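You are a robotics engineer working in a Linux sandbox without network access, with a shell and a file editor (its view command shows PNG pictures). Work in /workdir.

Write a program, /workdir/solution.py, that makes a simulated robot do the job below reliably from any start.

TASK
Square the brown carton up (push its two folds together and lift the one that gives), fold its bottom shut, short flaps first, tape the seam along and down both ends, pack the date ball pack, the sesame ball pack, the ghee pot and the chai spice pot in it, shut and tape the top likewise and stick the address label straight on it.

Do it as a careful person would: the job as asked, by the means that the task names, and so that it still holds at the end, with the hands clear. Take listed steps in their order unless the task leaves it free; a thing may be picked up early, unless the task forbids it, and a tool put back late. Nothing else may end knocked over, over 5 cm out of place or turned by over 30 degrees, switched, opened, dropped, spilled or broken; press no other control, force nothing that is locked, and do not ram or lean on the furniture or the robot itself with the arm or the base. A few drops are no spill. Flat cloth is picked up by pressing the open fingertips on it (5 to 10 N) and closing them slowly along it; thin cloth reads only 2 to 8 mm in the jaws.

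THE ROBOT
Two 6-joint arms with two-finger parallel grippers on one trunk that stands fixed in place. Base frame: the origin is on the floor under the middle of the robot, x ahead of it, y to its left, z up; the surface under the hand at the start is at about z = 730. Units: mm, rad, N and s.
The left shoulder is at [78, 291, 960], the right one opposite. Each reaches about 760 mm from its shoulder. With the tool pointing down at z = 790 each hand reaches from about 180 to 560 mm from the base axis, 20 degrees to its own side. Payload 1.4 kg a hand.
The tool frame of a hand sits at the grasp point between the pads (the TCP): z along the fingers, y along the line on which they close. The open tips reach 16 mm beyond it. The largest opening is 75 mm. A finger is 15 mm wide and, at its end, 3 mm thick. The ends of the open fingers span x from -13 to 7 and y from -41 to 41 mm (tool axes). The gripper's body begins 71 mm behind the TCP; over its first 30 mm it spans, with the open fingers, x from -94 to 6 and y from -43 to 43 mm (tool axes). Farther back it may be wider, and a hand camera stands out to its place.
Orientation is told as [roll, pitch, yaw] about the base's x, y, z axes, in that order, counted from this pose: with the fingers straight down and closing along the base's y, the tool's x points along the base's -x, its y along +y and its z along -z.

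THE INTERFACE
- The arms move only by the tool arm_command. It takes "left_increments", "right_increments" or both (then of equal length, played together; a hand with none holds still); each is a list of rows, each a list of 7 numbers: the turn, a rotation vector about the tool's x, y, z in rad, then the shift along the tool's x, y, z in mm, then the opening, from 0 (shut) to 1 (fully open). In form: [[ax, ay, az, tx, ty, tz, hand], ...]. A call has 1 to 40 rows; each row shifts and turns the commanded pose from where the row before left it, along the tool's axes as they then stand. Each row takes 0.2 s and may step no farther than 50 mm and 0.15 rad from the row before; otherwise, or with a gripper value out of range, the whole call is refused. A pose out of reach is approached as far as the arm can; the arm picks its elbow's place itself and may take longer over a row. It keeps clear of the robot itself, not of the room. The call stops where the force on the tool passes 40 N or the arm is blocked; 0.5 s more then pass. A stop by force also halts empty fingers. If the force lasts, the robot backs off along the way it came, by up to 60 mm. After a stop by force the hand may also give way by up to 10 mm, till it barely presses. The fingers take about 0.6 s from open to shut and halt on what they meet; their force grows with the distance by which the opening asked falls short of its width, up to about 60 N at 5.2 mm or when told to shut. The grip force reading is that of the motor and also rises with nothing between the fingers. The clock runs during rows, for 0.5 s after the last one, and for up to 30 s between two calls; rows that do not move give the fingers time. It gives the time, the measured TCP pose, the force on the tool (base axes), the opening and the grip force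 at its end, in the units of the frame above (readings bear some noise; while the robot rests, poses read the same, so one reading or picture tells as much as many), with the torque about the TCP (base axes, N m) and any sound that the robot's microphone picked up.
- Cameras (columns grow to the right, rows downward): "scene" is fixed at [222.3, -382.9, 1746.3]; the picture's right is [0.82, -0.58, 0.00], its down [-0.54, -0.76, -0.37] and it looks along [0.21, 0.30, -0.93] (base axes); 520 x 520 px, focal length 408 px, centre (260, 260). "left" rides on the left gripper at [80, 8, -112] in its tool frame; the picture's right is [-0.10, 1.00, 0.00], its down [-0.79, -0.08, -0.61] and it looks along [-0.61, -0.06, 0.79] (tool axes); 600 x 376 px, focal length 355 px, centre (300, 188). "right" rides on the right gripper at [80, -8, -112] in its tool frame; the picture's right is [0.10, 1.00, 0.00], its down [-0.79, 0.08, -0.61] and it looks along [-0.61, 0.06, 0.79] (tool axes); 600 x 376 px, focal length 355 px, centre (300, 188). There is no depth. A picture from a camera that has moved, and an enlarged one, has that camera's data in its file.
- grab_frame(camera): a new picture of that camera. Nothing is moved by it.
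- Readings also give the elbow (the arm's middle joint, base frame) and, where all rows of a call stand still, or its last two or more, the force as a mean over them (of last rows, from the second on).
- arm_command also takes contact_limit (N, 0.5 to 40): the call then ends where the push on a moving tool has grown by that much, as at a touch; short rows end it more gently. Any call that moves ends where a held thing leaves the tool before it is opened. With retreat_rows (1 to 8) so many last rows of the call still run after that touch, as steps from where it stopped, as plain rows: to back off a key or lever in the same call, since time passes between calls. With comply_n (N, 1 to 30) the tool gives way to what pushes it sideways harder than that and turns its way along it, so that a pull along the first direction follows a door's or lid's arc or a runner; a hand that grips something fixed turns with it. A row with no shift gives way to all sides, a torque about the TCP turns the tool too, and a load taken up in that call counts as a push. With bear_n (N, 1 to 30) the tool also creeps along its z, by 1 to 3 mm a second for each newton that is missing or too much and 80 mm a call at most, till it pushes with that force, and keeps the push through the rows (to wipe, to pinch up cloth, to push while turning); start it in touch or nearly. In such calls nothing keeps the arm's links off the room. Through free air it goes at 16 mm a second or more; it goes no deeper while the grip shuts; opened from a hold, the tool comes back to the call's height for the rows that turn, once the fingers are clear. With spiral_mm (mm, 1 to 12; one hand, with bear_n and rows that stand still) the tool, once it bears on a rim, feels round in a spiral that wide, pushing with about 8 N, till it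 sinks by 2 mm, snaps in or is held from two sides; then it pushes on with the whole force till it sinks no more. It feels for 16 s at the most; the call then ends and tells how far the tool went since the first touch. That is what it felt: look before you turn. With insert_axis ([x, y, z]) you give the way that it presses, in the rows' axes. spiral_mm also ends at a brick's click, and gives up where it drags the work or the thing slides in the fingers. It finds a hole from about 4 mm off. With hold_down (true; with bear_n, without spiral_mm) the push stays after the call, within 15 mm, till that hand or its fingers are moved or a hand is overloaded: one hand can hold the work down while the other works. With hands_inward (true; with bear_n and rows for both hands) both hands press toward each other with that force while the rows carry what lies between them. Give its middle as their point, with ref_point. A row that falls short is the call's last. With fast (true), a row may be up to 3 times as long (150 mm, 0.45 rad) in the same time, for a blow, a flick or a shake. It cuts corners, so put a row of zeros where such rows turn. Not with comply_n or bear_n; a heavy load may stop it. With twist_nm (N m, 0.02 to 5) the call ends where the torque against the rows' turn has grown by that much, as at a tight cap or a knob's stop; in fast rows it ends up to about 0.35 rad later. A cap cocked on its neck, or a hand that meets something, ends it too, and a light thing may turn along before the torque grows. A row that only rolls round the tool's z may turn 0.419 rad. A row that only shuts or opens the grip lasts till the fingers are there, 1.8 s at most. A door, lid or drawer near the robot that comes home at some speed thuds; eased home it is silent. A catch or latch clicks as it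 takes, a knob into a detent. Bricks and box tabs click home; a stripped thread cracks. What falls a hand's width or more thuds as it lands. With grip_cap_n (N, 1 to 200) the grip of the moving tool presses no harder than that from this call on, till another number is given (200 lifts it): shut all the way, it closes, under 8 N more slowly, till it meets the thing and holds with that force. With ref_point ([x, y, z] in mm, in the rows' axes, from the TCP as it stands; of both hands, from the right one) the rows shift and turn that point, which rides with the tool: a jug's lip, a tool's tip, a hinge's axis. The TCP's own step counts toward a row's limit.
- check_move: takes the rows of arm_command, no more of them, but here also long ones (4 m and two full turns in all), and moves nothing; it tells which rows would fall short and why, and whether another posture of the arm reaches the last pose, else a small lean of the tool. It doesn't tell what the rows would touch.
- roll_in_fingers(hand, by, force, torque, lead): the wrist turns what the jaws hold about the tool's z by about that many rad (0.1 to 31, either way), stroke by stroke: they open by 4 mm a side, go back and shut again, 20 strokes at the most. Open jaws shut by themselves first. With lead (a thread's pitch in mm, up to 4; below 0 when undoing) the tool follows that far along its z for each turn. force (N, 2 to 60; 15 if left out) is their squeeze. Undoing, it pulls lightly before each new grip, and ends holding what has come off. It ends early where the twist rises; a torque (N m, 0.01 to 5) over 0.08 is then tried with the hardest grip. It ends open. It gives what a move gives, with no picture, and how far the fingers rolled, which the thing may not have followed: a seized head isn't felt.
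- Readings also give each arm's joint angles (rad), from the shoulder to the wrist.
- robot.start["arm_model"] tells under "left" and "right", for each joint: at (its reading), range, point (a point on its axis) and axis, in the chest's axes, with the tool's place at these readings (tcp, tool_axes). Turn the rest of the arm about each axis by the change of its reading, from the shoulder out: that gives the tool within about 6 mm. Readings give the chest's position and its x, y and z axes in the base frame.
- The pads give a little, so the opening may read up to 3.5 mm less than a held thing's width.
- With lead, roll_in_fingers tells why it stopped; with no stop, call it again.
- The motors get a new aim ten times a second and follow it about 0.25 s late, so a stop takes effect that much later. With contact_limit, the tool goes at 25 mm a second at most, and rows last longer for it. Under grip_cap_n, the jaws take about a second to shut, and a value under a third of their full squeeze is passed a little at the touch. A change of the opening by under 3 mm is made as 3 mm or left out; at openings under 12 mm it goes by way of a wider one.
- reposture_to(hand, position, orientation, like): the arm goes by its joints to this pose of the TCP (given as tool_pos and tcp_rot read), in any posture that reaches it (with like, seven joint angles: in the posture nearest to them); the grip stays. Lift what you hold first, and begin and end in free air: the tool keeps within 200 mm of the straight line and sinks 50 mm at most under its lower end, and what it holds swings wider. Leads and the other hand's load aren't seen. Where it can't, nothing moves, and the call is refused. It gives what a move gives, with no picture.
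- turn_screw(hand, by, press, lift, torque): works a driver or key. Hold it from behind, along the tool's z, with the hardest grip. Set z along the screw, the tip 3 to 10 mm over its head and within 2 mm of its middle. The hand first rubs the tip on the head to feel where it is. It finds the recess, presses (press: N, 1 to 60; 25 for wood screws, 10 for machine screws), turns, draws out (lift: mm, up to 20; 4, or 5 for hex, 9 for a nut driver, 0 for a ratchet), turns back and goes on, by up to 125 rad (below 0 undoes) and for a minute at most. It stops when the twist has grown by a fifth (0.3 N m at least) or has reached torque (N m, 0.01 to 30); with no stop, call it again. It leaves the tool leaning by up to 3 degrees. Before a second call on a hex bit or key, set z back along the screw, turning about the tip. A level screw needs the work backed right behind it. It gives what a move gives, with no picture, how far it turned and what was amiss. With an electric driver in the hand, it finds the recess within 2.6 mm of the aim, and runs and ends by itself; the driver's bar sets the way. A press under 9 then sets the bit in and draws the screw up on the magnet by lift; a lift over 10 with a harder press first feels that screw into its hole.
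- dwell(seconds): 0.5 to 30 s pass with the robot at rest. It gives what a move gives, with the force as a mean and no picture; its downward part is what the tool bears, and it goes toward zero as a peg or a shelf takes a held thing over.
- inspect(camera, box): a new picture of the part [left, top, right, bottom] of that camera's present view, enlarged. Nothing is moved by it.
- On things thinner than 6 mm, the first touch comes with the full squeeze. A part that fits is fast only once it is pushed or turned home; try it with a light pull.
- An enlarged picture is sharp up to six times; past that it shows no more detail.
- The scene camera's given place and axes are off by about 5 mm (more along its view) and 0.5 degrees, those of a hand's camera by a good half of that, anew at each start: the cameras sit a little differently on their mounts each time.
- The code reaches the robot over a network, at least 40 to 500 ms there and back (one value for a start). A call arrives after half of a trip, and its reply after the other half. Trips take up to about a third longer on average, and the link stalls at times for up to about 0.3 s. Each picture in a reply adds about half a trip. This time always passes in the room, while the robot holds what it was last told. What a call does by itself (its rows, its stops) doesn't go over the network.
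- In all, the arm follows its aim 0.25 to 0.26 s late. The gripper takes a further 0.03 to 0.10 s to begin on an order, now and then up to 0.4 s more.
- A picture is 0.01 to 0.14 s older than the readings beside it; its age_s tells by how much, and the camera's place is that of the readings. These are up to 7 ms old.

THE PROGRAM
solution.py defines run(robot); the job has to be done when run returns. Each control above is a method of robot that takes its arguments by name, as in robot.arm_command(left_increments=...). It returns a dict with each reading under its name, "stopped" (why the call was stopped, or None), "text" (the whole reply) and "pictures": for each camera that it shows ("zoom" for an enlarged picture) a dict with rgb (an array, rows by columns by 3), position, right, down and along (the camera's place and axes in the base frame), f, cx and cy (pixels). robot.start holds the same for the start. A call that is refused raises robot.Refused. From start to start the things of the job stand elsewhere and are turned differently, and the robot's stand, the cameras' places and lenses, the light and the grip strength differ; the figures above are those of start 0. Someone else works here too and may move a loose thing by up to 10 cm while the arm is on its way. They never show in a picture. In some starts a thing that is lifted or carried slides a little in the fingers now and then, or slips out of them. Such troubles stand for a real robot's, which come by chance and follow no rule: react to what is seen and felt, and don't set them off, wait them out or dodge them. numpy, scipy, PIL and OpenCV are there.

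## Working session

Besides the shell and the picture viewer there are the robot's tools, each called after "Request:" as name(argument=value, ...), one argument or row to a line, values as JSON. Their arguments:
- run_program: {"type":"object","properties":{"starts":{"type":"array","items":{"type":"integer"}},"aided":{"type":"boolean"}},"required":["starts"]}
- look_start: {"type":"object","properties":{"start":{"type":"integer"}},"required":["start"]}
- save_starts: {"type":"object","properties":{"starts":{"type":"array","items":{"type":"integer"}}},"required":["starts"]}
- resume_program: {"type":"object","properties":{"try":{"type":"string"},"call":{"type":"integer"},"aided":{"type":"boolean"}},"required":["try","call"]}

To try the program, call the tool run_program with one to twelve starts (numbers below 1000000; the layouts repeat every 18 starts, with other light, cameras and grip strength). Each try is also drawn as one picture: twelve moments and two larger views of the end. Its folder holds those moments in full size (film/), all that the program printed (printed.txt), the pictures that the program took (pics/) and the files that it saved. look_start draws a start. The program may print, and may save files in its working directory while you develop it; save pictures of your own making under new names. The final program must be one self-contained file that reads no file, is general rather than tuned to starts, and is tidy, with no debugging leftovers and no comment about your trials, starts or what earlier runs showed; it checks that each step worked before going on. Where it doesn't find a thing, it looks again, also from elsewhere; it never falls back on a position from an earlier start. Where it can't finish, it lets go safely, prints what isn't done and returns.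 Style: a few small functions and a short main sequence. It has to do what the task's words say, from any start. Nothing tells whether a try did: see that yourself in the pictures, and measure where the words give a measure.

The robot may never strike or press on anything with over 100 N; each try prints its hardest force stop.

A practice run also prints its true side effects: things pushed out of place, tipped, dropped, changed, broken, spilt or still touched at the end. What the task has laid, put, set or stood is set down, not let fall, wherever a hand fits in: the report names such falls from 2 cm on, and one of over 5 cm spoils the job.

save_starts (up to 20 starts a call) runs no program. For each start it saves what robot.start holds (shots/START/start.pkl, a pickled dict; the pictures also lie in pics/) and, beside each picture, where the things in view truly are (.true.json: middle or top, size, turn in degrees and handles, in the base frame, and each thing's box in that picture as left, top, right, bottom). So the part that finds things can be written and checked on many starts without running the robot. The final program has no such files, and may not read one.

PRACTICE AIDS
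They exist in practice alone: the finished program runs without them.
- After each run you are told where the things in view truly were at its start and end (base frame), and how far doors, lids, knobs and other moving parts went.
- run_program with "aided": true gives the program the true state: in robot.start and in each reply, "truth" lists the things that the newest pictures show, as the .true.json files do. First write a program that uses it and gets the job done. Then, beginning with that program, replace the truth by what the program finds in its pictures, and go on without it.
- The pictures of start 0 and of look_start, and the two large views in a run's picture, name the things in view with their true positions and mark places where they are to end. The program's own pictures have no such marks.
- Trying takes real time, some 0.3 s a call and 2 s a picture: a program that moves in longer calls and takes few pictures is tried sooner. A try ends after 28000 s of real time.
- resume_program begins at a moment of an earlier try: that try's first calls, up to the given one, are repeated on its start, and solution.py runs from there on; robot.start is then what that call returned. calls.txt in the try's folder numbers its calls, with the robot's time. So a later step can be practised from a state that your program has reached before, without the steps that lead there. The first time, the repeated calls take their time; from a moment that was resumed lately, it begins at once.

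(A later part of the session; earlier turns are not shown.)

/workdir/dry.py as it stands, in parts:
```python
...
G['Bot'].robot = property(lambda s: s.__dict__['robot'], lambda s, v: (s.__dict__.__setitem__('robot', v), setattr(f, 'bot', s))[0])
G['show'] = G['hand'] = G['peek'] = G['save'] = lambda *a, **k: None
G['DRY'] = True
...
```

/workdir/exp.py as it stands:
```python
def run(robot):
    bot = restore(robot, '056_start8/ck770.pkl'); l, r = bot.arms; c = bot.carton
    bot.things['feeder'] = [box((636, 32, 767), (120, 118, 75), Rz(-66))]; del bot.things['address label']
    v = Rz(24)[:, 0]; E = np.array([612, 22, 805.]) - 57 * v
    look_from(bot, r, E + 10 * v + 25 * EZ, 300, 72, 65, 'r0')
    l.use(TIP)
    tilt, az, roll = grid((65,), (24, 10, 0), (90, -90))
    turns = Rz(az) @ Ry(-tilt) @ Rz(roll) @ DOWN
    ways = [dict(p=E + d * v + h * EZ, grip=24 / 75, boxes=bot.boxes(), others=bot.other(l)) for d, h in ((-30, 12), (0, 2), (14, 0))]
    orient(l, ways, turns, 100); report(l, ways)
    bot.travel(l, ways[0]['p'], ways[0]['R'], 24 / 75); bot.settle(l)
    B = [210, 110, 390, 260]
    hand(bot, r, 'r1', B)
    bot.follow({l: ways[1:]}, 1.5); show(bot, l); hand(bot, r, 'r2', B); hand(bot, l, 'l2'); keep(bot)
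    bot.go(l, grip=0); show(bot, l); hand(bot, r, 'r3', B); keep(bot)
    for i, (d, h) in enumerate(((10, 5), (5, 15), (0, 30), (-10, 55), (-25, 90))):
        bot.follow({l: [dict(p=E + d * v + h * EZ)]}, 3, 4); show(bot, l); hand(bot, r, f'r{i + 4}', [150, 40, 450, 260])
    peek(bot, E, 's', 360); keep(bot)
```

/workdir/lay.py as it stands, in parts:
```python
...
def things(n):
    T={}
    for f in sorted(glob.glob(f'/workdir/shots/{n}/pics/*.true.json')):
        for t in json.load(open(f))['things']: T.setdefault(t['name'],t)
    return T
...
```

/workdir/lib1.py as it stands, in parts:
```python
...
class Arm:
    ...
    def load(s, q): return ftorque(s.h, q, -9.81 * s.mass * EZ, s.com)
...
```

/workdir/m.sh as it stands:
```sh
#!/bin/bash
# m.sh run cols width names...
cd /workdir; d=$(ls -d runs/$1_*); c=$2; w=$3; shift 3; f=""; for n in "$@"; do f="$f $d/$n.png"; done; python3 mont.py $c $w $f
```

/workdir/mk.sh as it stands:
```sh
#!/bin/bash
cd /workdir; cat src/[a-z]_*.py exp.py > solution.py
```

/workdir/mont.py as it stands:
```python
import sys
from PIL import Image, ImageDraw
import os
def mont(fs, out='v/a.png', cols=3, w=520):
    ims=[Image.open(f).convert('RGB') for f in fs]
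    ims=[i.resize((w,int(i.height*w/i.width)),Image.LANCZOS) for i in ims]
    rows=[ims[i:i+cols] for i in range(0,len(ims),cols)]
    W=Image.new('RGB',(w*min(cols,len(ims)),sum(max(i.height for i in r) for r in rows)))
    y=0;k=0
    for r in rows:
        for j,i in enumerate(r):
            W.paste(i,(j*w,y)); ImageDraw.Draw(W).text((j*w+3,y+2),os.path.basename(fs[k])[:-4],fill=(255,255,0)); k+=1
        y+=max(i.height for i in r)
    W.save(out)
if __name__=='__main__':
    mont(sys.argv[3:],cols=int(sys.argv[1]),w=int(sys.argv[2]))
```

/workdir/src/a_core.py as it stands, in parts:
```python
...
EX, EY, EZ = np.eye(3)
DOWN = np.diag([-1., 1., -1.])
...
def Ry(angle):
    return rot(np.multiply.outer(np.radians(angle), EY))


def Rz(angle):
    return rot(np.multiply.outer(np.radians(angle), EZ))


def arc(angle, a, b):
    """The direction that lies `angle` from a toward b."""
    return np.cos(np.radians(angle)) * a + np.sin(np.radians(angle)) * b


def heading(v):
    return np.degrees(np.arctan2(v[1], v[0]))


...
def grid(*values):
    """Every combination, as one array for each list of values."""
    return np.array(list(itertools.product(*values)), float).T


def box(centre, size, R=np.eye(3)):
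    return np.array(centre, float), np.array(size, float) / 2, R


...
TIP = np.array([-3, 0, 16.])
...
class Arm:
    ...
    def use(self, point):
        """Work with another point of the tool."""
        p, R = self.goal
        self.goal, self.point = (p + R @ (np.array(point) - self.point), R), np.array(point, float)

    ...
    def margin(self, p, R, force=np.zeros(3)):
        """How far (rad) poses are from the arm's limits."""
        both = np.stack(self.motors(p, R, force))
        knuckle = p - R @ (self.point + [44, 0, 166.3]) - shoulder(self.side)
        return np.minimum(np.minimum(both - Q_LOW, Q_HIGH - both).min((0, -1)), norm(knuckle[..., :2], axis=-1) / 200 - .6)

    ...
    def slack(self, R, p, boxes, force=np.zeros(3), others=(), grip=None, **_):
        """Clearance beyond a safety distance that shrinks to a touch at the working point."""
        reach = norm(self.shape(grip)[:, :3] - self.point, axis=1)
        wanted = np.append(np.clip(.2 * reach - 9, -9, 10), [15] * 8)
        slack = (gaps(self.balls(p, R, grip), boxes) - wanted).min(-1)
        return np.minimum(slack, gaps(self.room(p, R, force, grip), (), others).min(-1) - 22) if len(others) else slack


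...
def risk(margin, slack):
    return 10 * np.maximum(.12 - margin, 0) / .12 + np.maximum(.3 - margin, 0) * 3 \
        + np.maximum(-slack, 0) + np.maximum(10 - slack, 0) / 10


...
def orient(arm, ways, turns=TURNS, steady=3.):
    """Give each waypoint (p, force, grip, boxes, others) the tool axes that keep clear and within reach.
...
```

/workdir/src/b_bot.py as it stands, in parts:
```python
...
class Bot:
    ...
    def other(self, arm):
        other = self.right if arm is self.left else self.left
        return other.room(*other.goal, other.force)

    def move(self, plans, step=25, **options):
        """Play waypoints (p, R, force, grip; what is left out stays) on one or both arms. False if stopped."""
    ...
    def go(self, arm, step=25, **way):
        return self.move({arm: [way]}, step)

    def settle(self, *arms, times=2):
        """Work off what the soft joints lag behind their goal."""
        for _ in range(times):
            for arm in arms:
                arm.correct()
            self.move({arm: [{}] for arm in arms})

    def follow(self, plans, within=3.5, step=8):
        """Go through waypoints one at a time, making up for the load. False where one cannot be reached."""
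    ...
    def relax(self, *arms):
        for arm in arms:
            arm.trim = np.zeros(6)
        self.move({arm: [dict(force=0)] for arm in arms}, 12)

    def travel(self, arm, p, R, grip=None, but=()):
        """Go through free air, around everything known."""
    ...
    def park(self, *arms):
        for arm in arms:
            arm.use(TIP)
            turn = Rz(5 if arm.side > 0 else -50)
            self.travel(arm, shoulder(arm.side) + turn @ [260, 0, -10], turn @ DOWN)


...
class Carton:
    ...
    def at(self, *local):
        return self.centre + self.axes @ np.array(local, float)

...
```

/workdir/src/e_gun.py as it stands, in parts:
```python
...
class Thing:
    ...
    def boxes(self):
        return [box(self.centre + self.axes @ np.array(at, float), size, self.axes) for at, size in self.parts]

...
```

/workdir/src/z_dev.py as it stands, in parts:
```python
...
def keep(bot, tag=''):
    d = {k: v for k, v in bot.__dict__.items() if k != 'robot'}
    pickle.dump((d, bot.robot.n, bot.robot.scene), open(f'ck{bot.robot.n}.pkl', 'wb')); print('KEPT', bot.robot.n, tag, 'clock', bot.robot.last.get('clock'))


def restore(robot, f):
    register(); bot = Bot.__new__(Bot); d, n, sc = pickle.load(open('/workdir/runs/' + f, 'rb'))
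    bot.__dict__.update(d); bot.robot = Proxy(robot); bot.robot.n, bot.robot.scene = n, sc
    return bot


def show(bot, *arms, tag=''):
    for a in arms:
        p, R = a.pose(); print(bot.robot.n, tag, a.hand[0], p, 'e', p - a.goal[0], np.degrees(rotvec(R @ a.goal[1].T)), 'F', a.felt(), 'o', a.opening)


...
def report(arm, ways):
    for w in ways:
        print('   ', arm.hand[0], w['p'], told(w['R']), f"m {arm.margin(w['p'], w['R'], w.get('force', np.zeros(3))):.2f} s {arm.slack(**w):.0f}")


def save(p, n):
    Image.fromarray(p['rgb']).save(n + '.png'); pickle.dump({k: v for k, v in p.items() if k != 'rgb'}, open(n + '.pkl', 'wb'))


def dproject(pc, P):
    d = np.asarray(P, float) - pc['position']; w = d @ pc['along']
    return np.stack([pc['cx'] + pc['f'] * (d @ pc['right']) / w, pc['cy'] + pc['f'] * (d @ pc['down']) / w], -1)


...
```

```bash
cd /workdir && sed -i 's/tilt, az, roll = grid((65,), (24, 10, 0), (90, -90))/tilt, az, roll = grid((57,), (-11,), (90,))/; s/for d, h in ((-30, 12), (0, 2), (14, 0))/for d, h in ((-25, 6), (0, 0), (15, -3))/; s/grip=24 \/ 75/grip=30 \/ 75/; s/ways\[0\]\[.R.\], 24 \/ 75/ways[0]["R"], 30 \/ 75/' exp.py && ./mk.sh && OMP_NUM_THREADS=1 python3 dry.py 8 | grep -v loc
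```

```text
r0 [ 448.5 -255.7  922.7] tilt 34 az 65 yaw 65 0.97 13.67559814453125
    l [537.1 -11.4 811. ] tilt 57 az -11 yaw 79 m 0.24 s -18
    l [559.9  -1.2 805. ] tilt 57 az -11 yaw 79 m 0.27 s 2
    l [573.6   4.9 802. ] tilt 57 az -11 yaw 79 m 0.29 s -1
dry time 0.6 sim 27.200000000000003
```

Request:
resume_program(
  try="056_start8",
  call=770,
  aided=true,
)

```text
start 8: the program ran to its end; ended at 1238 s after 34 calls; force stops 0; side effects: post label is still touched; picture: runs/058_start8/film.png
truly, at the start (base frame, mm): brown carton middle [397.0, -88.0, 732.0], turned -104.0 degrees; date ball pack middle [422.0, 142.0, 761.0], turned -153.0 degrees; brown carton inside top [354.0, -77.0, 808.0], turned -104.0 degrees; sesame ball pack middle [383.0, 217.0, 761.0], turned -153.0 degrees; ghee pot middle [380.0, 322.0, 763.0], turned -153.0 degrees; chai spice pot middle [300.0, 281.0, 761.0], turned -153.0 degrees; address label middle [612.0, 22.0, 805.0], turned -66.0 degrees; order board middle [376.0, 231.0, 736.0], turned -153.0 degrees; brown carton front bottom flap middle [311.0, -66.0, 732.0], turned to 0.0 degrees (shut 90.0, open 0.0); brown carton left bottom flap middle [323.0, -33.0, 738.0], turned to 0.0 degrees (shut 90.0, open 0.0); brown carton left wall middle [405.0, -54.0, 738.0], turned to 2.0 degrees (shut 90.0, open 0.0); brown carton back bottom flap middle [273.0, -211.0, 741.0], turned to 0.0 degrees (shut 90.0, open 0.0); brown carton back wall middle [360.0, -233.0, 741.0], turned to 178.0 degrees (shut 90.0, open 0.0); brown carton left top flap middle [488.0, -75.0, 738.0], turned to 0.0 degrees (shut 90.0, open 0.0); brown carton front top flap middle [483.0, -110.0, 732.0], turned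 to 0.0 degrees (shut 90.0, open 0.0); brown carton back top flap middle [446.0, -255.0, 741.0], turned to 0.0 degrees (shut 90.0, open 0.0)
truly, at the end (base frame, mm): brown carton middle [494.0, -70.0, 782.0], turned -53.0 degrees; address label middle [567.0, 11.0, 869.0], turned -68.0 degrees; brown carton front top flap middle [464.0, -93.0, 833.0], turned to 90.3 degrees (shut 90.0, open 0.0); brown carton right top flap middle [478.0, -178.0, 827.0], turned to 93.9 degrees (shut 90.0, open 0.0); brown carton back top flap middle [406.0, -144.0, 833.0], turned to 89.9 degrees (shut 90.0, open 0.0); brown carton right wall middle [502.0, -208.0, 782.0], turned to 87.6 degrees (shut 90.0, open 0.0); brown carton left top flap middle [392.0, -59.0, 829.0], turned to 90.0 degrees (shut 90.0, open 0.0); brown carton back wall middle [375.0, -167.0, 782.0], turned to 92.4 degrees (shut 90.0, open 0.0); label feeder middle [636.0, 32.0, 767.0], turned -66.0 degrees; brown carton left wall middle [367.0, -29.0, 782.0], turned to 87.6 degrees (shut 90.0, open 0.0); carton leaflet middle [717.0, -280.0, 863.0], turned -92.0 degrees; order board middle [376.0, 231.0, 736.0], turned -153.0 degrees; red tape gun middle [343.0, -511.0, 759.0], turned 42.0 degrees
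truly, parts that move: brown carton front bottom flap turns from 90 (shut) to 0 (open) degrees: 0 at the start, 0 to 0 on the way, 0 at the end; brown carton left bottom flap turns from 90 (shut) to 0 (open) degrees: 0 at the start, 0 to 0 on the way, 0 at the end; brown carton left wall turns from 90 (shut) to 0 (open) degrees: 2 at the start, 2 to 87.6 on the way, 87.6 at the end; brown carton back bottom flap turns from 90 (shut) to 0 (open) degrees: 0 at the start, 0 to 0 on the way, 0 at the end; brown carton back wall turns from 90 (shut) to 0 (open) degrees: 178 at the start, 92.4 to 178 on the way, 92.4 at the end; brown carton left top flap turns from 90 (shut) to 0 (open) degrees: 0 at the start, 0 to 90 on the way, 90 at the end; brown carton front top flap turns from 90 (shut) to 0 (open) degrees: 0 at the start, 0 to 90.3 on the way, 90.3 at the end; brown carton back top flap turns from 90 (shut) to 0 (open) degrees: 0 at the start, 0 to 89.9 on the way, 89.9 at the end
r0 [ 448.5 -255.7  922.7] tilt 34 az 65 yaw 65 0.97 13.67559814453125
    L r0 [612.0, 22.0, 805.0] [76.0, 114.0, 0.0] -66.0 0 [804.0, 806.0]
    l [537.1 -11.4 811. ] tilt 57 az -11 yaw 79 m 0.24 s -18
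    l [559.9  -1.2 805. ] tilt 57 az -11 yaw 79 m 0.27 s 2
    l [573.6   4.9 802. ] tilt 57 az -11 yaw 79 m 0.29 s -1
    L r1 [612.0, 22.0, 805.0] [76.0, 114.0, 0.0] -66.0 0 [804.0, 806.0]
782  l [572.6   6.7 798.5] e [-1.   1.8 -3.5] [ 0.3  0.4 -0. ] F [-1.7  0.7  1.2] o 30.0
    L r2 [612.0, 22.0, 805.0] [76.0, 114.0, 0.0] -66.0 0 [804.0, 806.0]
    L l2 [612.0, 22.0, 805.0] [76.0, 114.0, 0.0] -66.0 0 [804.0, 806.0]
KEPT 784  clock 1216.2
785  l [583.3  -1.5 829. ] e [ 9.6 -6.4 27. ] [-2.3 -3.   0.2] F [ 2.6 -1.5 -2.4] o 0.4
    L r3 [623.0, 16.0, 826.0] [76.0, 114.0, 0.0] -67.0 20 [805.0, 847.0]
KEPT 786  clock 1218.5
790  l [572.7   0.8 817.4] e [ 3.6 -2.1  7.4] [-1.1 -1.3  0.1] F [-5.   2.6  0.1] o 0.4
    L r4 [614.0, 19.0, 821.0] [76.0, 114.0, 0.0] -67.0 18 [805.0, 837.0]
792  l [562.9   2.2 818.8] e [-1.6  1.4 -1.2] [0.6 0.2 0.2] F [-2.2  0.8 -0.9] o 0.4
    L r5 [605.0, 21.0, 822.0] [76.0, 114.0, 0.0] -67.0 20 [805.0, 839.0]
797  l [559.8  -1.2 834.5] e [-0.1  0.  -0.5] [0.  0.3 0. ] F [-2.7  1.1  1.9] o 0.4
    L r6 [599.0, 16.0, 829.0] [76.0, 114.0, 0.0] -68.0 23 [805.0, 854.0]
800  l [549.9  -5.  859.7] e [-0.9  0.3 -0.3] [ 0.1 -0.1 -0.3] F [-2.7  1.4  1.9] o 0.4
    L r7 [585.0, 17.0, 842.0] [76.0, 114.0, 0.0] -68.0 35 [805.0, 878.0]
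802  l [538.1 -11.5 895.1] e [ 1.  -0.2  0.1] [-0.3 -0.3  0.1] F [-3.7  1.9  1.9] o 0.4
    L r8 [567.0, 11.0, 868.0] [76.0, 114.0, 0.0] -68.0 44 [824.0, 913.0]
  T 804 s C[494, -70, 782] y-53 t90 bT90 bW92 fT90 lT90 lW88 rT94 rW88
KEPT 804  clock 1237.0
```

```bash
cd /workdir && ./m.sh 058 3 520 r0 r2 l2 r3 r5 r6 r7 r8 s
```

```text
(no output)
```

View /workdir/v/a.png

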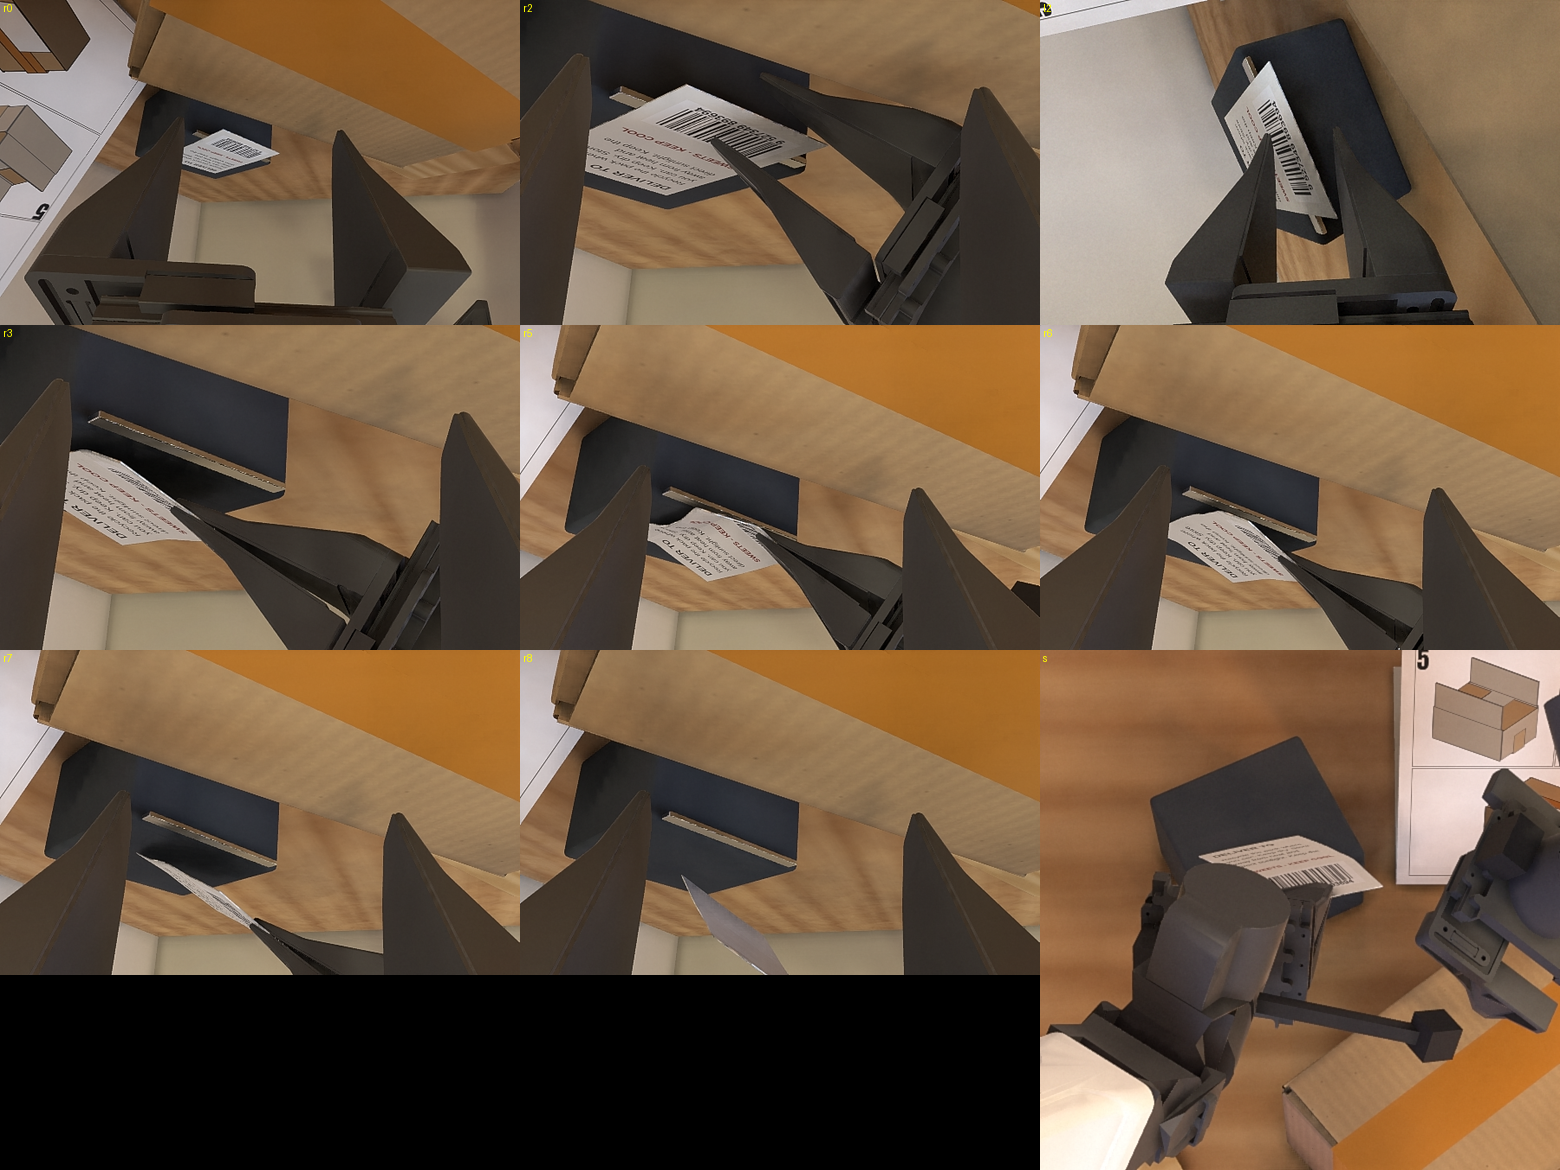

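```bash
cd /workdir; cat > src/g_label.py <<'E'


# ---------------------------------------------------------------- the label

LABEL = 114, 76
PINCHED = 13                 # how far the fingertips reach onto the label's end


def label_turns(way, pitch, skew, roll):
    """Tool axes for holding a label that runs this way and slopes down by `pitch`; it bends only about its width."""
    return Rz(way) @ Ry(pitch) @ Rz(skew) @ Ry(-90) @ Rz(roll) @ DOWN


def plan_label(bot, end, way):
    carton, left, plans = bot.carton, bot.left, []
    along, seam = Rz(way)[:, 0], -carton.axes[:, 0]
    tip = carton.at(0, -31, 54) + 52 * seam
    for pitch, skew, roll in zip(*grid((8, 16, 24, 32), range(-60, 16, 15), (90, -90))):
        R = label_turns(way, pitch, skew, roll)
        p = end + PINCHED * along
        take = [dict(p=p - d * R[:, 2] + h * EZ, R=R, grip=.36, boxes=bot.boxes('address label')) for d, h in ((40, 6), (15, 0), (0, 0))]
        R = label_turns(heading(seam), 30, skew, roll)
        lay = [dict(p=tip - 101 * arc(-slope, seam, -EZ) * [1, 1, -1] + h * EZ, R=R, grip=0, boxes=bot.boxes('address label'))
               for slope, h in ((38, 22), (38, 0), (28, 0), (17, 0), (6, 0))]
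        cost = pitch / 12 + sum(risk(left.margin(w['p'], R=w['R']), left.slack(**w)) for w in (take[0], take[-1], lay[0], lay[-1]))
        plans.append((cost, take, lay))
    return min(plans, key=lambda plan: plan[0])[1:]


def stick_label(bot, end, way):
    carton, (left, right) = bot.carton, bot.arms
    left.use(TIP)
    take, lay = plan_label(bot, end, way); report(left, take + lay)
    bot.travel(left, take[0]['p'], take[0]['R'], take[0]['grip'])
    bot.settle(left)
    bot.follow({left: take[1:]}, 1.5); show(bot, left)
    bot.go(left, grip=0); show(bot, left); lab(bot, 'shut')
    along = Rz(way)[:, 0]
    bot.move({left: [dict(p=take[-1]['p'] + h * EZ - d * along) for d, h in ((3, 20), (12, 50), (25, 95))]}, 5); show(bot, left); lab(bot, 'up')
    left.held = np.array([(*(TIP + (d * Rz(way) @ Ry(10)[:, 0]) @ take[0]['R']), 30) for d in (30, 60, 85)])
    bot.travel(left, lay[0]['p'], lay[0]['R']); left.held = np.zeros((0, 4))
    bot.settle(left); lab(bot, 'over'); keep(bot)
    for i, w in enumerate(lay[1:]):
        bot.follow({left: [w]}, 2, 5); show(bot, left); lab(bot, f'lay{i}')
    right.use(TIP)
    rub = [dict(p=carton.at(x, -31, 55 + h), force=-f * EZ, bear=EZ * (f > 0), grip=0, boxes=bot.boxes(), others=bot.other(right))
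           for x, h, f in ((-45, 30, 0), (-45, 4, 0), (-45, 0, 6), (-20, 0, 6), (5, 0, 6))]
    orient(right, rub, steady=30); report(right, rub[::4])
    bot.travel(right, rub[0]['p'], rub[0]['R'], 0)
    bot.follow({right: rub[1:]}); show(bot, left, right); lab(bot, 'rub'); keep(bot)
    bot.go(left, p=left.goal[0] + 6 * EZ, grip=12 / 75); lab(bot, 'open')
    for i in range(3):
        bot.follow({left: [dict(p=left.goal[0] - 15 * left.goal[1][:, 2])]}, 3, 4); show(bot, left); lab(bot, f'out{i}')
    bot.park(left)
    bot.follow({right: [dict(rub[-1], p=carton.at(x, -31, 55)) for x in (30, 52)]}); lab(bot, 'rub2')
    bot.relax(right); bot.go(right, p=right.goal[0] + 40 * EZ); bot.park(right); lab(bot, 'end')
E
cat >> src/z_dev.py <<'E'


def lab(bot, name):
    c = bot.carton; pc = bot.robot.scene; P = c.at(20, -40, 70); u, v = dproject(pc, P); k = 150 * pc['f'] / ((P - pc['position']) @ pc['along'])
    save(bot.robot.inspect(camera='scene', box=[int(u - k), int(v - k), int(u + k), int(v + k)])['pictures']['zoom'], name)
    for t in bot.robot.truth or []:
        if t['name'] == 'address label': print('    L', name, (np.array(t['centre']) - c.centre) @ c.axes - [0, 0, 54], 'yaw', round(t['yaw'] + 90 - heading(-c.axes[:, 0])), 'tilt', t['tilt'], t.get('foot_top_z'))
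E
cat > exp.py <<'E'
def run(robot):
    bot = restore(robot, '056_start8/ck770.pkl'); l, r = bot.arms; c = bot.carton
    bot.things['feeder'] = [box((636, 32, 767), (120, 118, 75), Rz(-66))]; del bot.things['address label']
    v = Rz(24)[:, 0]; E = np.array([612, 22, 805.]) - 57 * v
    stick_label(bot, E, 24); keep(bot)
E
./mk.sh && sed -i "s/G\['show'\] = /G['show'] = G['lab'] = /" dry.py && OMP_NUM_THREADS=1 python3 dry.py 8 | grep -v loc
```

```text
    l [536.7  19.4 822.5] tilt 73 az -24 yaw 72 m 0.16 s 13
    l [558.6   9.9 809.3] tilt 73 az -24 yaw 72 m 0.16 s 7
    l [571.8   4.1 805. ] tilt 73 az -24 yaw 72 m 0.17 s 2
    l [442.8 -78.1 919.7] tilt 69 az -102 yaw -3 m 0.24 s 69
    l [442.8 -78.1 897.7] tilt 69 az -102 yaw -3 m 0.24 s 49
    l [437.  -70.5 882.9] tilt 69 az -102 yaw -3 m 0.23 s 35
    l [432.5 -64.6 865. ] tilt 69 az -102 yaw -3 m 0.23 s 19
    l [430.1 -61.6 846. ] tilt 69 az -102 yaw -3 m 0.23 s 1
    r [ 486.9 -135.9  866.6] tilt 0 az 0 yaw -60 m 0.35 s 39
    r [456.5 -96.1 836.7] tilt 0 az 0 yaw -60 m 0.51 s 8
dry time 2.3 sim 55.400000000000006
```

Request:
resume_program(
  try="056_start8",
  call=770,
  aided=true,
)

```text
start 8: the program ran to its end; ended at 1277 s after 63 calls; force stops 0; side effects: none; picture: runs/059_start8/film.png
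truly, at the start (base frame, mm): brown carton middle [397.0, -88.0, 732.0], turned -104.0 degrees; date ball pack middle [422.0, 142.0, 761.0], turned -153.0 degrees; brown carton inside top [354.0, -77.0, 808.0], turned -104.0 degrees; sesame ball pack middle [383.0, 217.0, 761.0], turned -153.0 degrees; ghee pot middle [380.0, 322.0, 763.0], turned -153.0 degrees; chai spice pot middle [300.0, 281.0, 761.0], turned -153.0 degrees; address label middle [612.0, 22.0, 805.0], turned -66.0 degrees; order board middle [376.0, 231.0, 736.0], turned -153.0 degrees; brown carton front bottom flap middle [311.0, -66.0, 732.0], turned to 0.0 degrees (shut 90.0, open 0.0); brown carton left bottom flap middle [323.0, -33.0, 738.0], turned to 0.0 degrees (shut 90.0, open 0.0); brown carton left wall middle [405.0, -54.0, 738.0], turned to 2.0 degrees (shut 90.0, open 0.0); brown carton back bottom flap middle [273.0, -211.0, 741.0], turned to 0.0 degrees (shut 90.0, open 0.0); brown carton back wall middle [360.0, -233.0, 741.0], turned to 178.0 degrees (shut 90.0, open 0.0); brown carton left top flap middle [488.0, -75.0, 738.0], turned to 0.0 degrees (shut 90.0, open 0.0); brown carton front top flap middle [483.0, -110.0, 732.0], turned to 0.0 degrees (shut 90.0, open 0.0); brown carton back top flap middle [446.0, -255.0, 741.0], turned to 0.0 degrees (shut 90.0, open 0.0)
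truly, at the end (base frame, mm): brown carton middle [469.0, -35.0, 782.0], turned -50.0 degrees; address label middle [429.0, -59.0, 836.0], turned -138.0 degrees; order board middle [376.0, 231.0, 736.0], turned -153.0 degrees; red tape gun middle [343.0, -511.0, 759.0], turned 42.0 degrees; brown carton left wall middle [340.0, -1.0, 782.0], turned to 87.6 degrees (shut 90.0, open 0.0); brown carton left top flap middle [365.0, -29.0, 829.0], turned to 89.9 degrees (shut 90.0, open 0.0); brown carton front top flap middle [439.0, -59.0, 833.0], turned to 90.2 degrees (shut 90.0, open 0.0); brown carton back wall middle [355.0, -138.0, 782.0], turned to 92.4 degrees (shut 90.0, open 0.0); brown carton back top flap middle [384.0, -113.0, 833.0], turned to 89.6 degrees (shut 90.0, open 0.0); brown carton right top flap middle [458.0, -144.0, 827.0], turned to 93.8 degrees (shut 90.0, open 0.0); brown carton right wall middle [483.0, -172.0, 782.0], turned to 87.6 degrees (shut 90.0, open 0.0)
truly, parts that move: brown carton front bottom flap turns from 90 (shut) to 0 (open) degrees: 0 at the start, 0 to 0 on the way, 0 at the end; brown carton left bottom flap turns from 90 (shut) to 0 (open) degrees: 0 at the start, 0 to 0 on the way, 0 at the end; brown carton left wall turns from 90 (shut) to 0 (open) degrees: 2 at the start, 2 to 87.6 on the way, 87.6 at the end; brown carton back bottom flap turns from 90 (shut) to 0 (open) degrees: 0 at the start, 0 to 0 on the way, 0 at the end; brown carton back wall turns from 90 (shut) to 0 (open) degrees: 178 at the start, 92.4 to 178 on the way, 92.4 at the end; brown carton left top flap turns from 90 (shut) to 0 (open) degrees: 0 at the start, 0 to 90 on the way, 89.9 at the end; brown carton front top flap turns from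 90 (shut) to 0 (open) degrees: 0 at the start, 0 to 90.3 on the way, 90.2 at the end; brown carton back top flap turns from 90 (shut) to 0 (open) degrees: 0 at the start, 0 to 89.9 on the way, 89.6 at the end
 0.16 s 13
    l [558.6   9.9 809.3] tilt 73 az -24 yaw 72 m 0.16 s 7
    l [571.8   4.1 805. ] tilt 73 az -24 yaw 72 m 0.17 s 2
    l [442.8 -78.1 919.7] tilt 69 az -102 yaw -3 m 0.24 s 69
    l [442.8 -78.1 897.7] tilt 69 az -102 yaw -3 m 0.24 s 49
    l [437.  -70.5 882.9] tilt 69 az -102 yaw -3 m 0.23 s 35
    l [432.5 -64.6 865. ] tilt 69 az -102 yaw -3 m 0.23 s 19
    l [430.1 -61.6 846. ] tilt 69 az -102 yaw -3 m 0.23 s 1
779  l [572.6   5.5 803.2] e [ 0.8  1.4 -1.8] [ 0.1  0.  -0. ] F [-1.3  0.8  0.3] o 26.9
780  l [573.4   2.8 814.2] e [ 1.6 -1.3  9.2] [-0.5 -1.4 -0. ] F [-0.8  0.3 -0.5] o 0.4
    L shut [   3.9 -228.4  -23.1] yaw 78 tilt 1 [805.0, 821.0]
782  l [550.3  -7.9 898. ] e [ 1.3 -1.9 -2. ] [ 0.5  0.  -0.1] F [-5.9  3.9  1.6] o 0.4
    L up [  13.1 -195.2   35. ] yaw 78 tilt 38 [838.0, 904.0]
    L over [ -1.6 -31.7  56.3] yaw 2 tilt 43 [856.0, 929.0]
KEPT 787  clock 1222.5
789  l [442.3 -78.2 896.5] e [-0.5 -0.1 -1.2] [0.3 0.4 0. ] F [-1.   3.1 -0.7] o 0.4
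    L lay0 [ -3.  -31.8  34.3] yaw 2 tilt 41 [835.0, 905.0]
793  l [436.4 -70.5 883. ] e [-0.6  0.1  0.2] [-0.1  0.1 -0.3] F [-0.7  3.  -0.7] o 0.4
    L lay1 [  2.6 -31.1  27.3] yaw 1 tilt 31 [835.0, 892.0]
797  l [430.6 -64.7 864.7] e [-1.8 -0.  -0.2] [ 0.   0.1 -0.2] F [-1.4  4.  -1.4] o 0.4
    L lay2 [  6.8 -30.5  18.3] yaw 1 tilt 20 [835.0, 874.0]
799  l [430.4 -62.  846.1] e [ 0.3 -0.4  0.1] [ 0.2  0.3 -0.1] F [-0.7  3.2 -0.8] o 0.4
    L lay3 [  7.  -31.9   9.3] yaw 1 tilt 1 [835.0, 856.0]
    r [ 486.9 -135.9  866.6] tilt 0 az 0 yaw -60 m 0.35 s 39
    r [456.5 -96.1 836.7] tilt 0 az 0 yaw -60 m 0.51 s 8
809  l [430.4 -60.8 844.3] e [ 0.2  0.8 -1.7] [0.5 0.6 0. ] F [-0.7  2.8 -0.6] o 0.4
809  r [457.  -95.9 833.3] e [ 0.5  0.1 -3.4] [ 0.1 -0.1 -0.3] F [-2.2  3.2 -5.6] o 0.0
    L rub [  7.8 -32.5   9.3] yaw 1 tilt 0 [835.0, 855.0]
KEPT 810  clock 1249.8
    L open [  9.2 -32.3   7.3] yaw 1 tilt 0 [835.0, 851.0]
814  l [432.7 -47.3 855.7] e [-0.3  0.5 -1.6] [0.  0.2 0.2] F [-2.   4.8 -1.1] o 12.5
    L out0 [ 10.  -32.9   8.3] yaw 1 tilt 0 [835.0, 854.0]
816  l [435.4 -33.4 861.3] e [-0.5  0.7 -1.3] [0.  0.3 0.3] F [-3.   5.7 -1.4] o 12.5
    L out1 [ 12.8 -32.5   1.3] yaw 1 tilt 0 [835.0, 838.0]
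818  l [439.1 -19.9 869.4] e [0.5 0.5 1.5] [-0.1 -0.  -0.1] F [-2.6  4.7 -0.8] o 12.5
    L out2 [ 12.8 -32.5   0.3] yaw 1 tilt 0 [835.0, 838.0]
    L rub2 [ 51.2 -31.6   0.3] yaw 5 tilt 0 [835.0, 838.0]
    L end [ 51.2 -31.6   0.3] yaw 5 tilt 0 [835.0, 838.0]
KEPT 833  clock 1276.4
```

```bash
cd /workdir && ./m.sh 059 3 520 over lay3 rub out2 rub2 end
```

```text
(no output)
```

View /workdir/v/a.png

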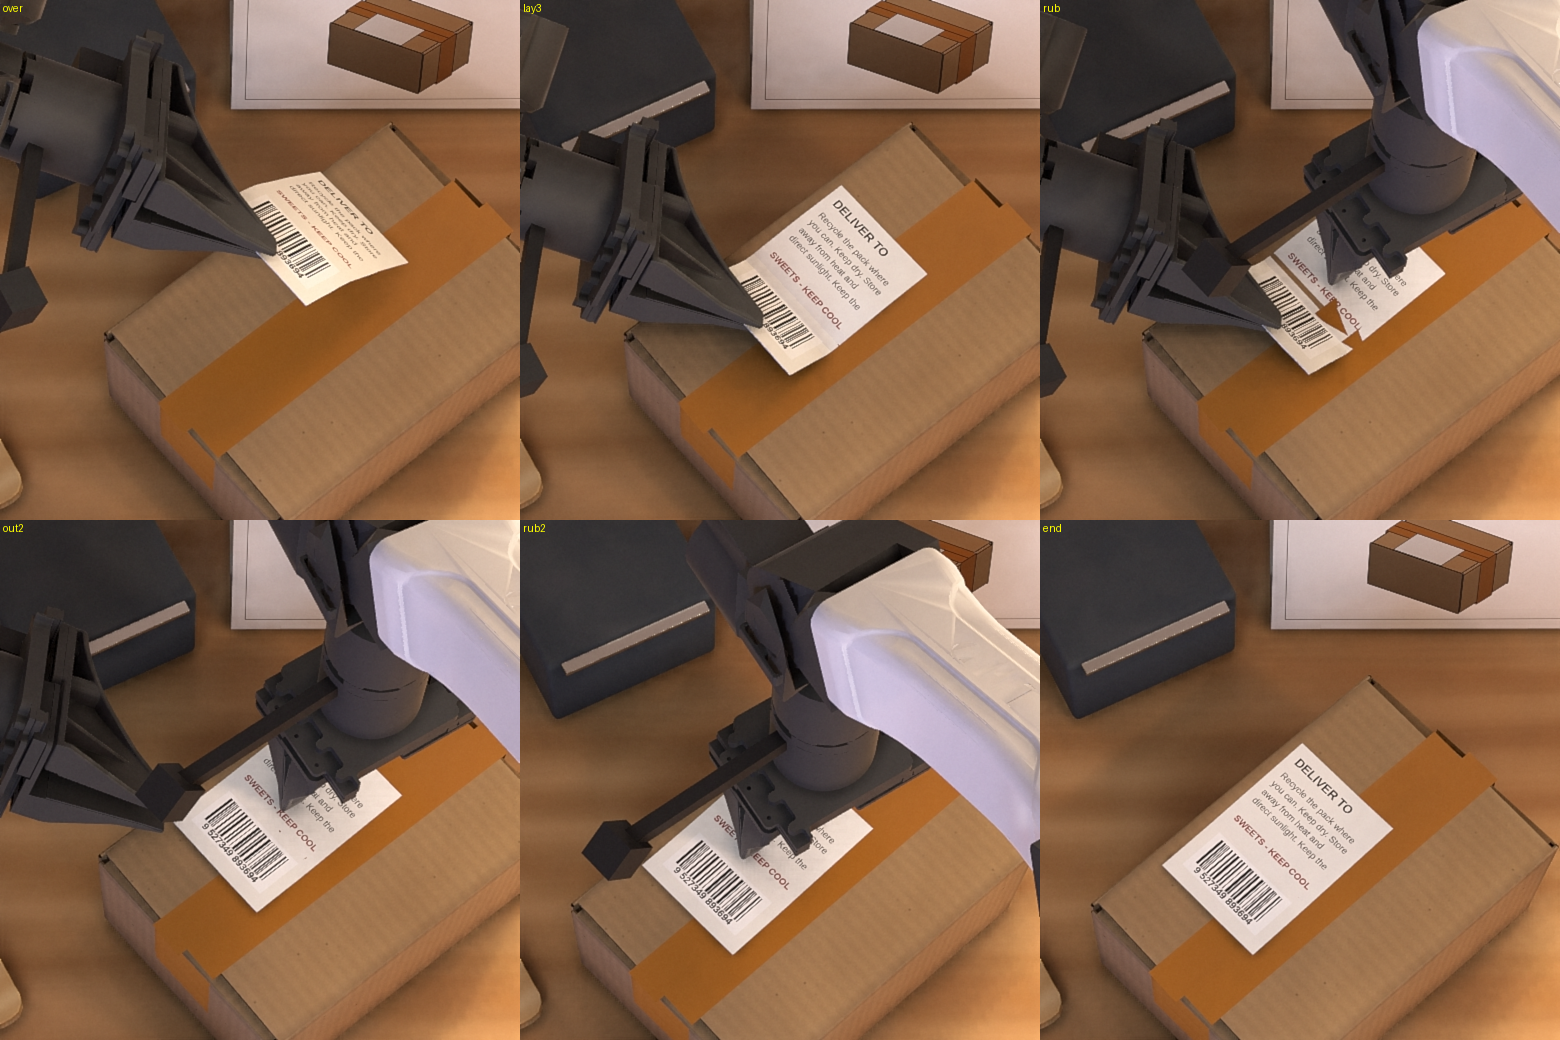

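```bash
cd /workdir; python3 mont.py 6 320 $(for n in $(seq 0 17); do ls shots/$n/pics/*scene.png; done); python3 - <<'E'
import pickle,numpy as np
np.set_printoptions(precision=2,suppress=True)
for n in range(18):
    s=pickle.load(open(f'/workdir/shots/{n}/start.pkl','rb')); p=s['pictures']['scene']
    print(n,np.array(p['position']).round(),np.array(p['along']),round(p['f']),p['rgb'].shape, round(s['pictures']['left']['f']))
E
```

```text
0 [ 222. -383. 1746.] [ 0.21  0.3  -0.93] 408 (520, 520, 3) 355
1 [  29. -773. 1486.] [ 0.31  0.63 -0.71] 432 (520, 520, 3) 355
2 [ 188. -324. 1807.] [ 0.18  0.28 -0.94] 398 (520, 520, 3) 355
3 [ -44. -367. 2132.] [ 0.28  0.14 -0.95] 626 (520, 520, 3) 355
4 [ 100.  188. 1833.] [ 0.32 -0.25 -0.91] 576 (520, 520, 3) 355
5 [-227. -753. 2294.] [ 0.4   0.41 -0.82] 714 (520, 520, 3) 355
6 [ 138. -730. 1500.] [ 0.25  0.6  -0.76] 483 (520, 520, 3) 355
7 [  123. -1032.  1674.] [ 0.29  0.73 -0.62] 714 (520, 520, 3) 355
8 [  48.  -14. 1780.] [ 0.29 -0.01 -0.96] 506 (520, 520, 3) 355
9 [ -202. -1377.  1768.] [ 0.4   0.7  -0.58] 714 (520, 520, 3) 355
10 [ 112.  115. 1824.] [ 0.31 -0.1  -0.94] 416 (520, 520, 3) 355
11 [ 154.   24. 1753.] [ 0.27 -0.14 -0.95] 549 (520, 520, 3) 355
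12 [ 208.  184. 1815.] [ 0.29 -0.21 -0.93] 560 (520, 520, 3) 355
13 [   33. -1265.  2050.] [ 0.27  0.69 -0.68] 714 (520, 520, 3) 355
14 [ 269.  -88. 1825.] [ 0.2  -0.01 -0.98] 534 (520, 520, 3) 355
15 [ 262.  -38. 1849.] [ 0.16  0.06 -0.99] 366 (520, 520, 3) 355
16 [ 127. -346. 1768.] [ 0.31  0.08 -0.95] 533 (520, 520, 3) 355
17 [  67. -663. 1531.] [ 0.47  0.45 -0.76] 508 (520, 520, 3) 355
```

View /workdir/v/a.png

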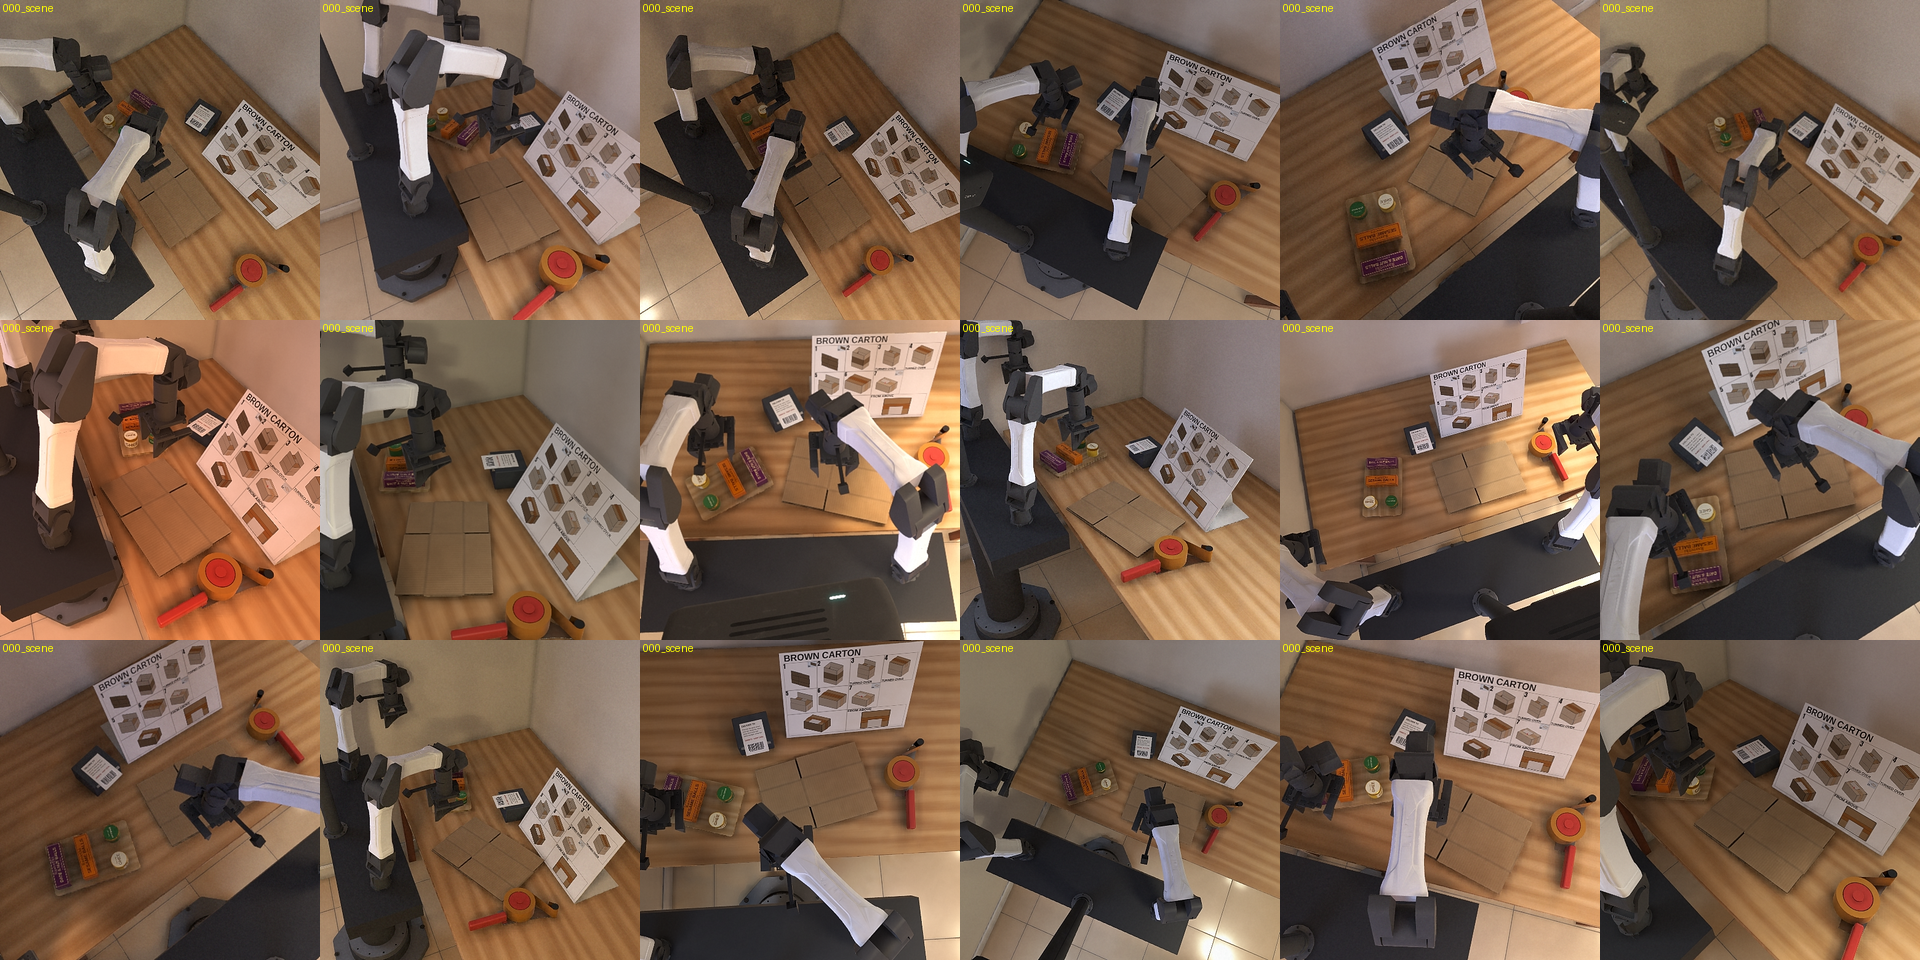

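Request:
save_starts(
  starts=[18,19,20,21,22,23,24,25,26,27,28,29,30,31,32,33,34,35],
)

```text
shots/18: start.pkl, pics/000_scene.true.json, pics/000_right.true.json, pics/000_left.true.json
shots/19: start.pkl, pics/000_scene.true.json, pics/000_right.true.json, pics/000_left.true.json
shots/20: start.pkl, pics/000_scene.true.json, pics/000_right.true.json, pics/000_left.true.json
shots/21: start.pkl, pics/000_scene.true.json, pics/000_right.true.json, pics/000_left.true.json
shots/22: start.pkl, pics/000_scene.true.json, pics/000_right.true.json, pics/000_left.true.json
shots/23: start.pkl, pics/000_scene.true.json, pics/000_right.true.json, pics/000_left.true.json
shots/24: start.pkl, pics/000_scene.true.json, pics/000_right.true.json, pics/000_left.true.json
shots/25: start.pkl, pics/000_scene.true.json, pics/000_right.true.json, pics/000_left.true.json
shots/26: start.pkl, pics/000_scene.true.json, pics/000_right.true.json, pics/000_left.true.json
shots/27: start.pkl, pics/000_scene.true.json, pics/000_right.true.json, pics/000_left.true.json
shots/28: start.pkl, pics/000_scene.true.json, pics/000_right.true.json, pics/000_left.true.json
shots/29: start.pkl, pics/000_scene.true.json, pics/000_right.true.json, pics/000_left.true.json
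shots/30: start.pkl, pics/000_scene.true.json, pics/000_right.true.json, pics/000_left.true.json
shots/31: start.pkl, pics/000_scene.true.json, pics/000_right.true.json, pics/000_left.true.json
shots/32: start.pkl, pics/000_scene.true.json, pics/000_right.true.json, pics/000_left.true.json
shots/33: start.pkl, pics/000_scene.true.json, pics/000_right.true.json, pics/000_left.true.json
shots/34: start.pkl, pics/000_scene.true.json, pics/000_right.true.json, pics/000_left.true.json
shots/35: start.pkl, pics/000_scene.true.json, pics/000_right.true.json, pics/000_left.true.json
```

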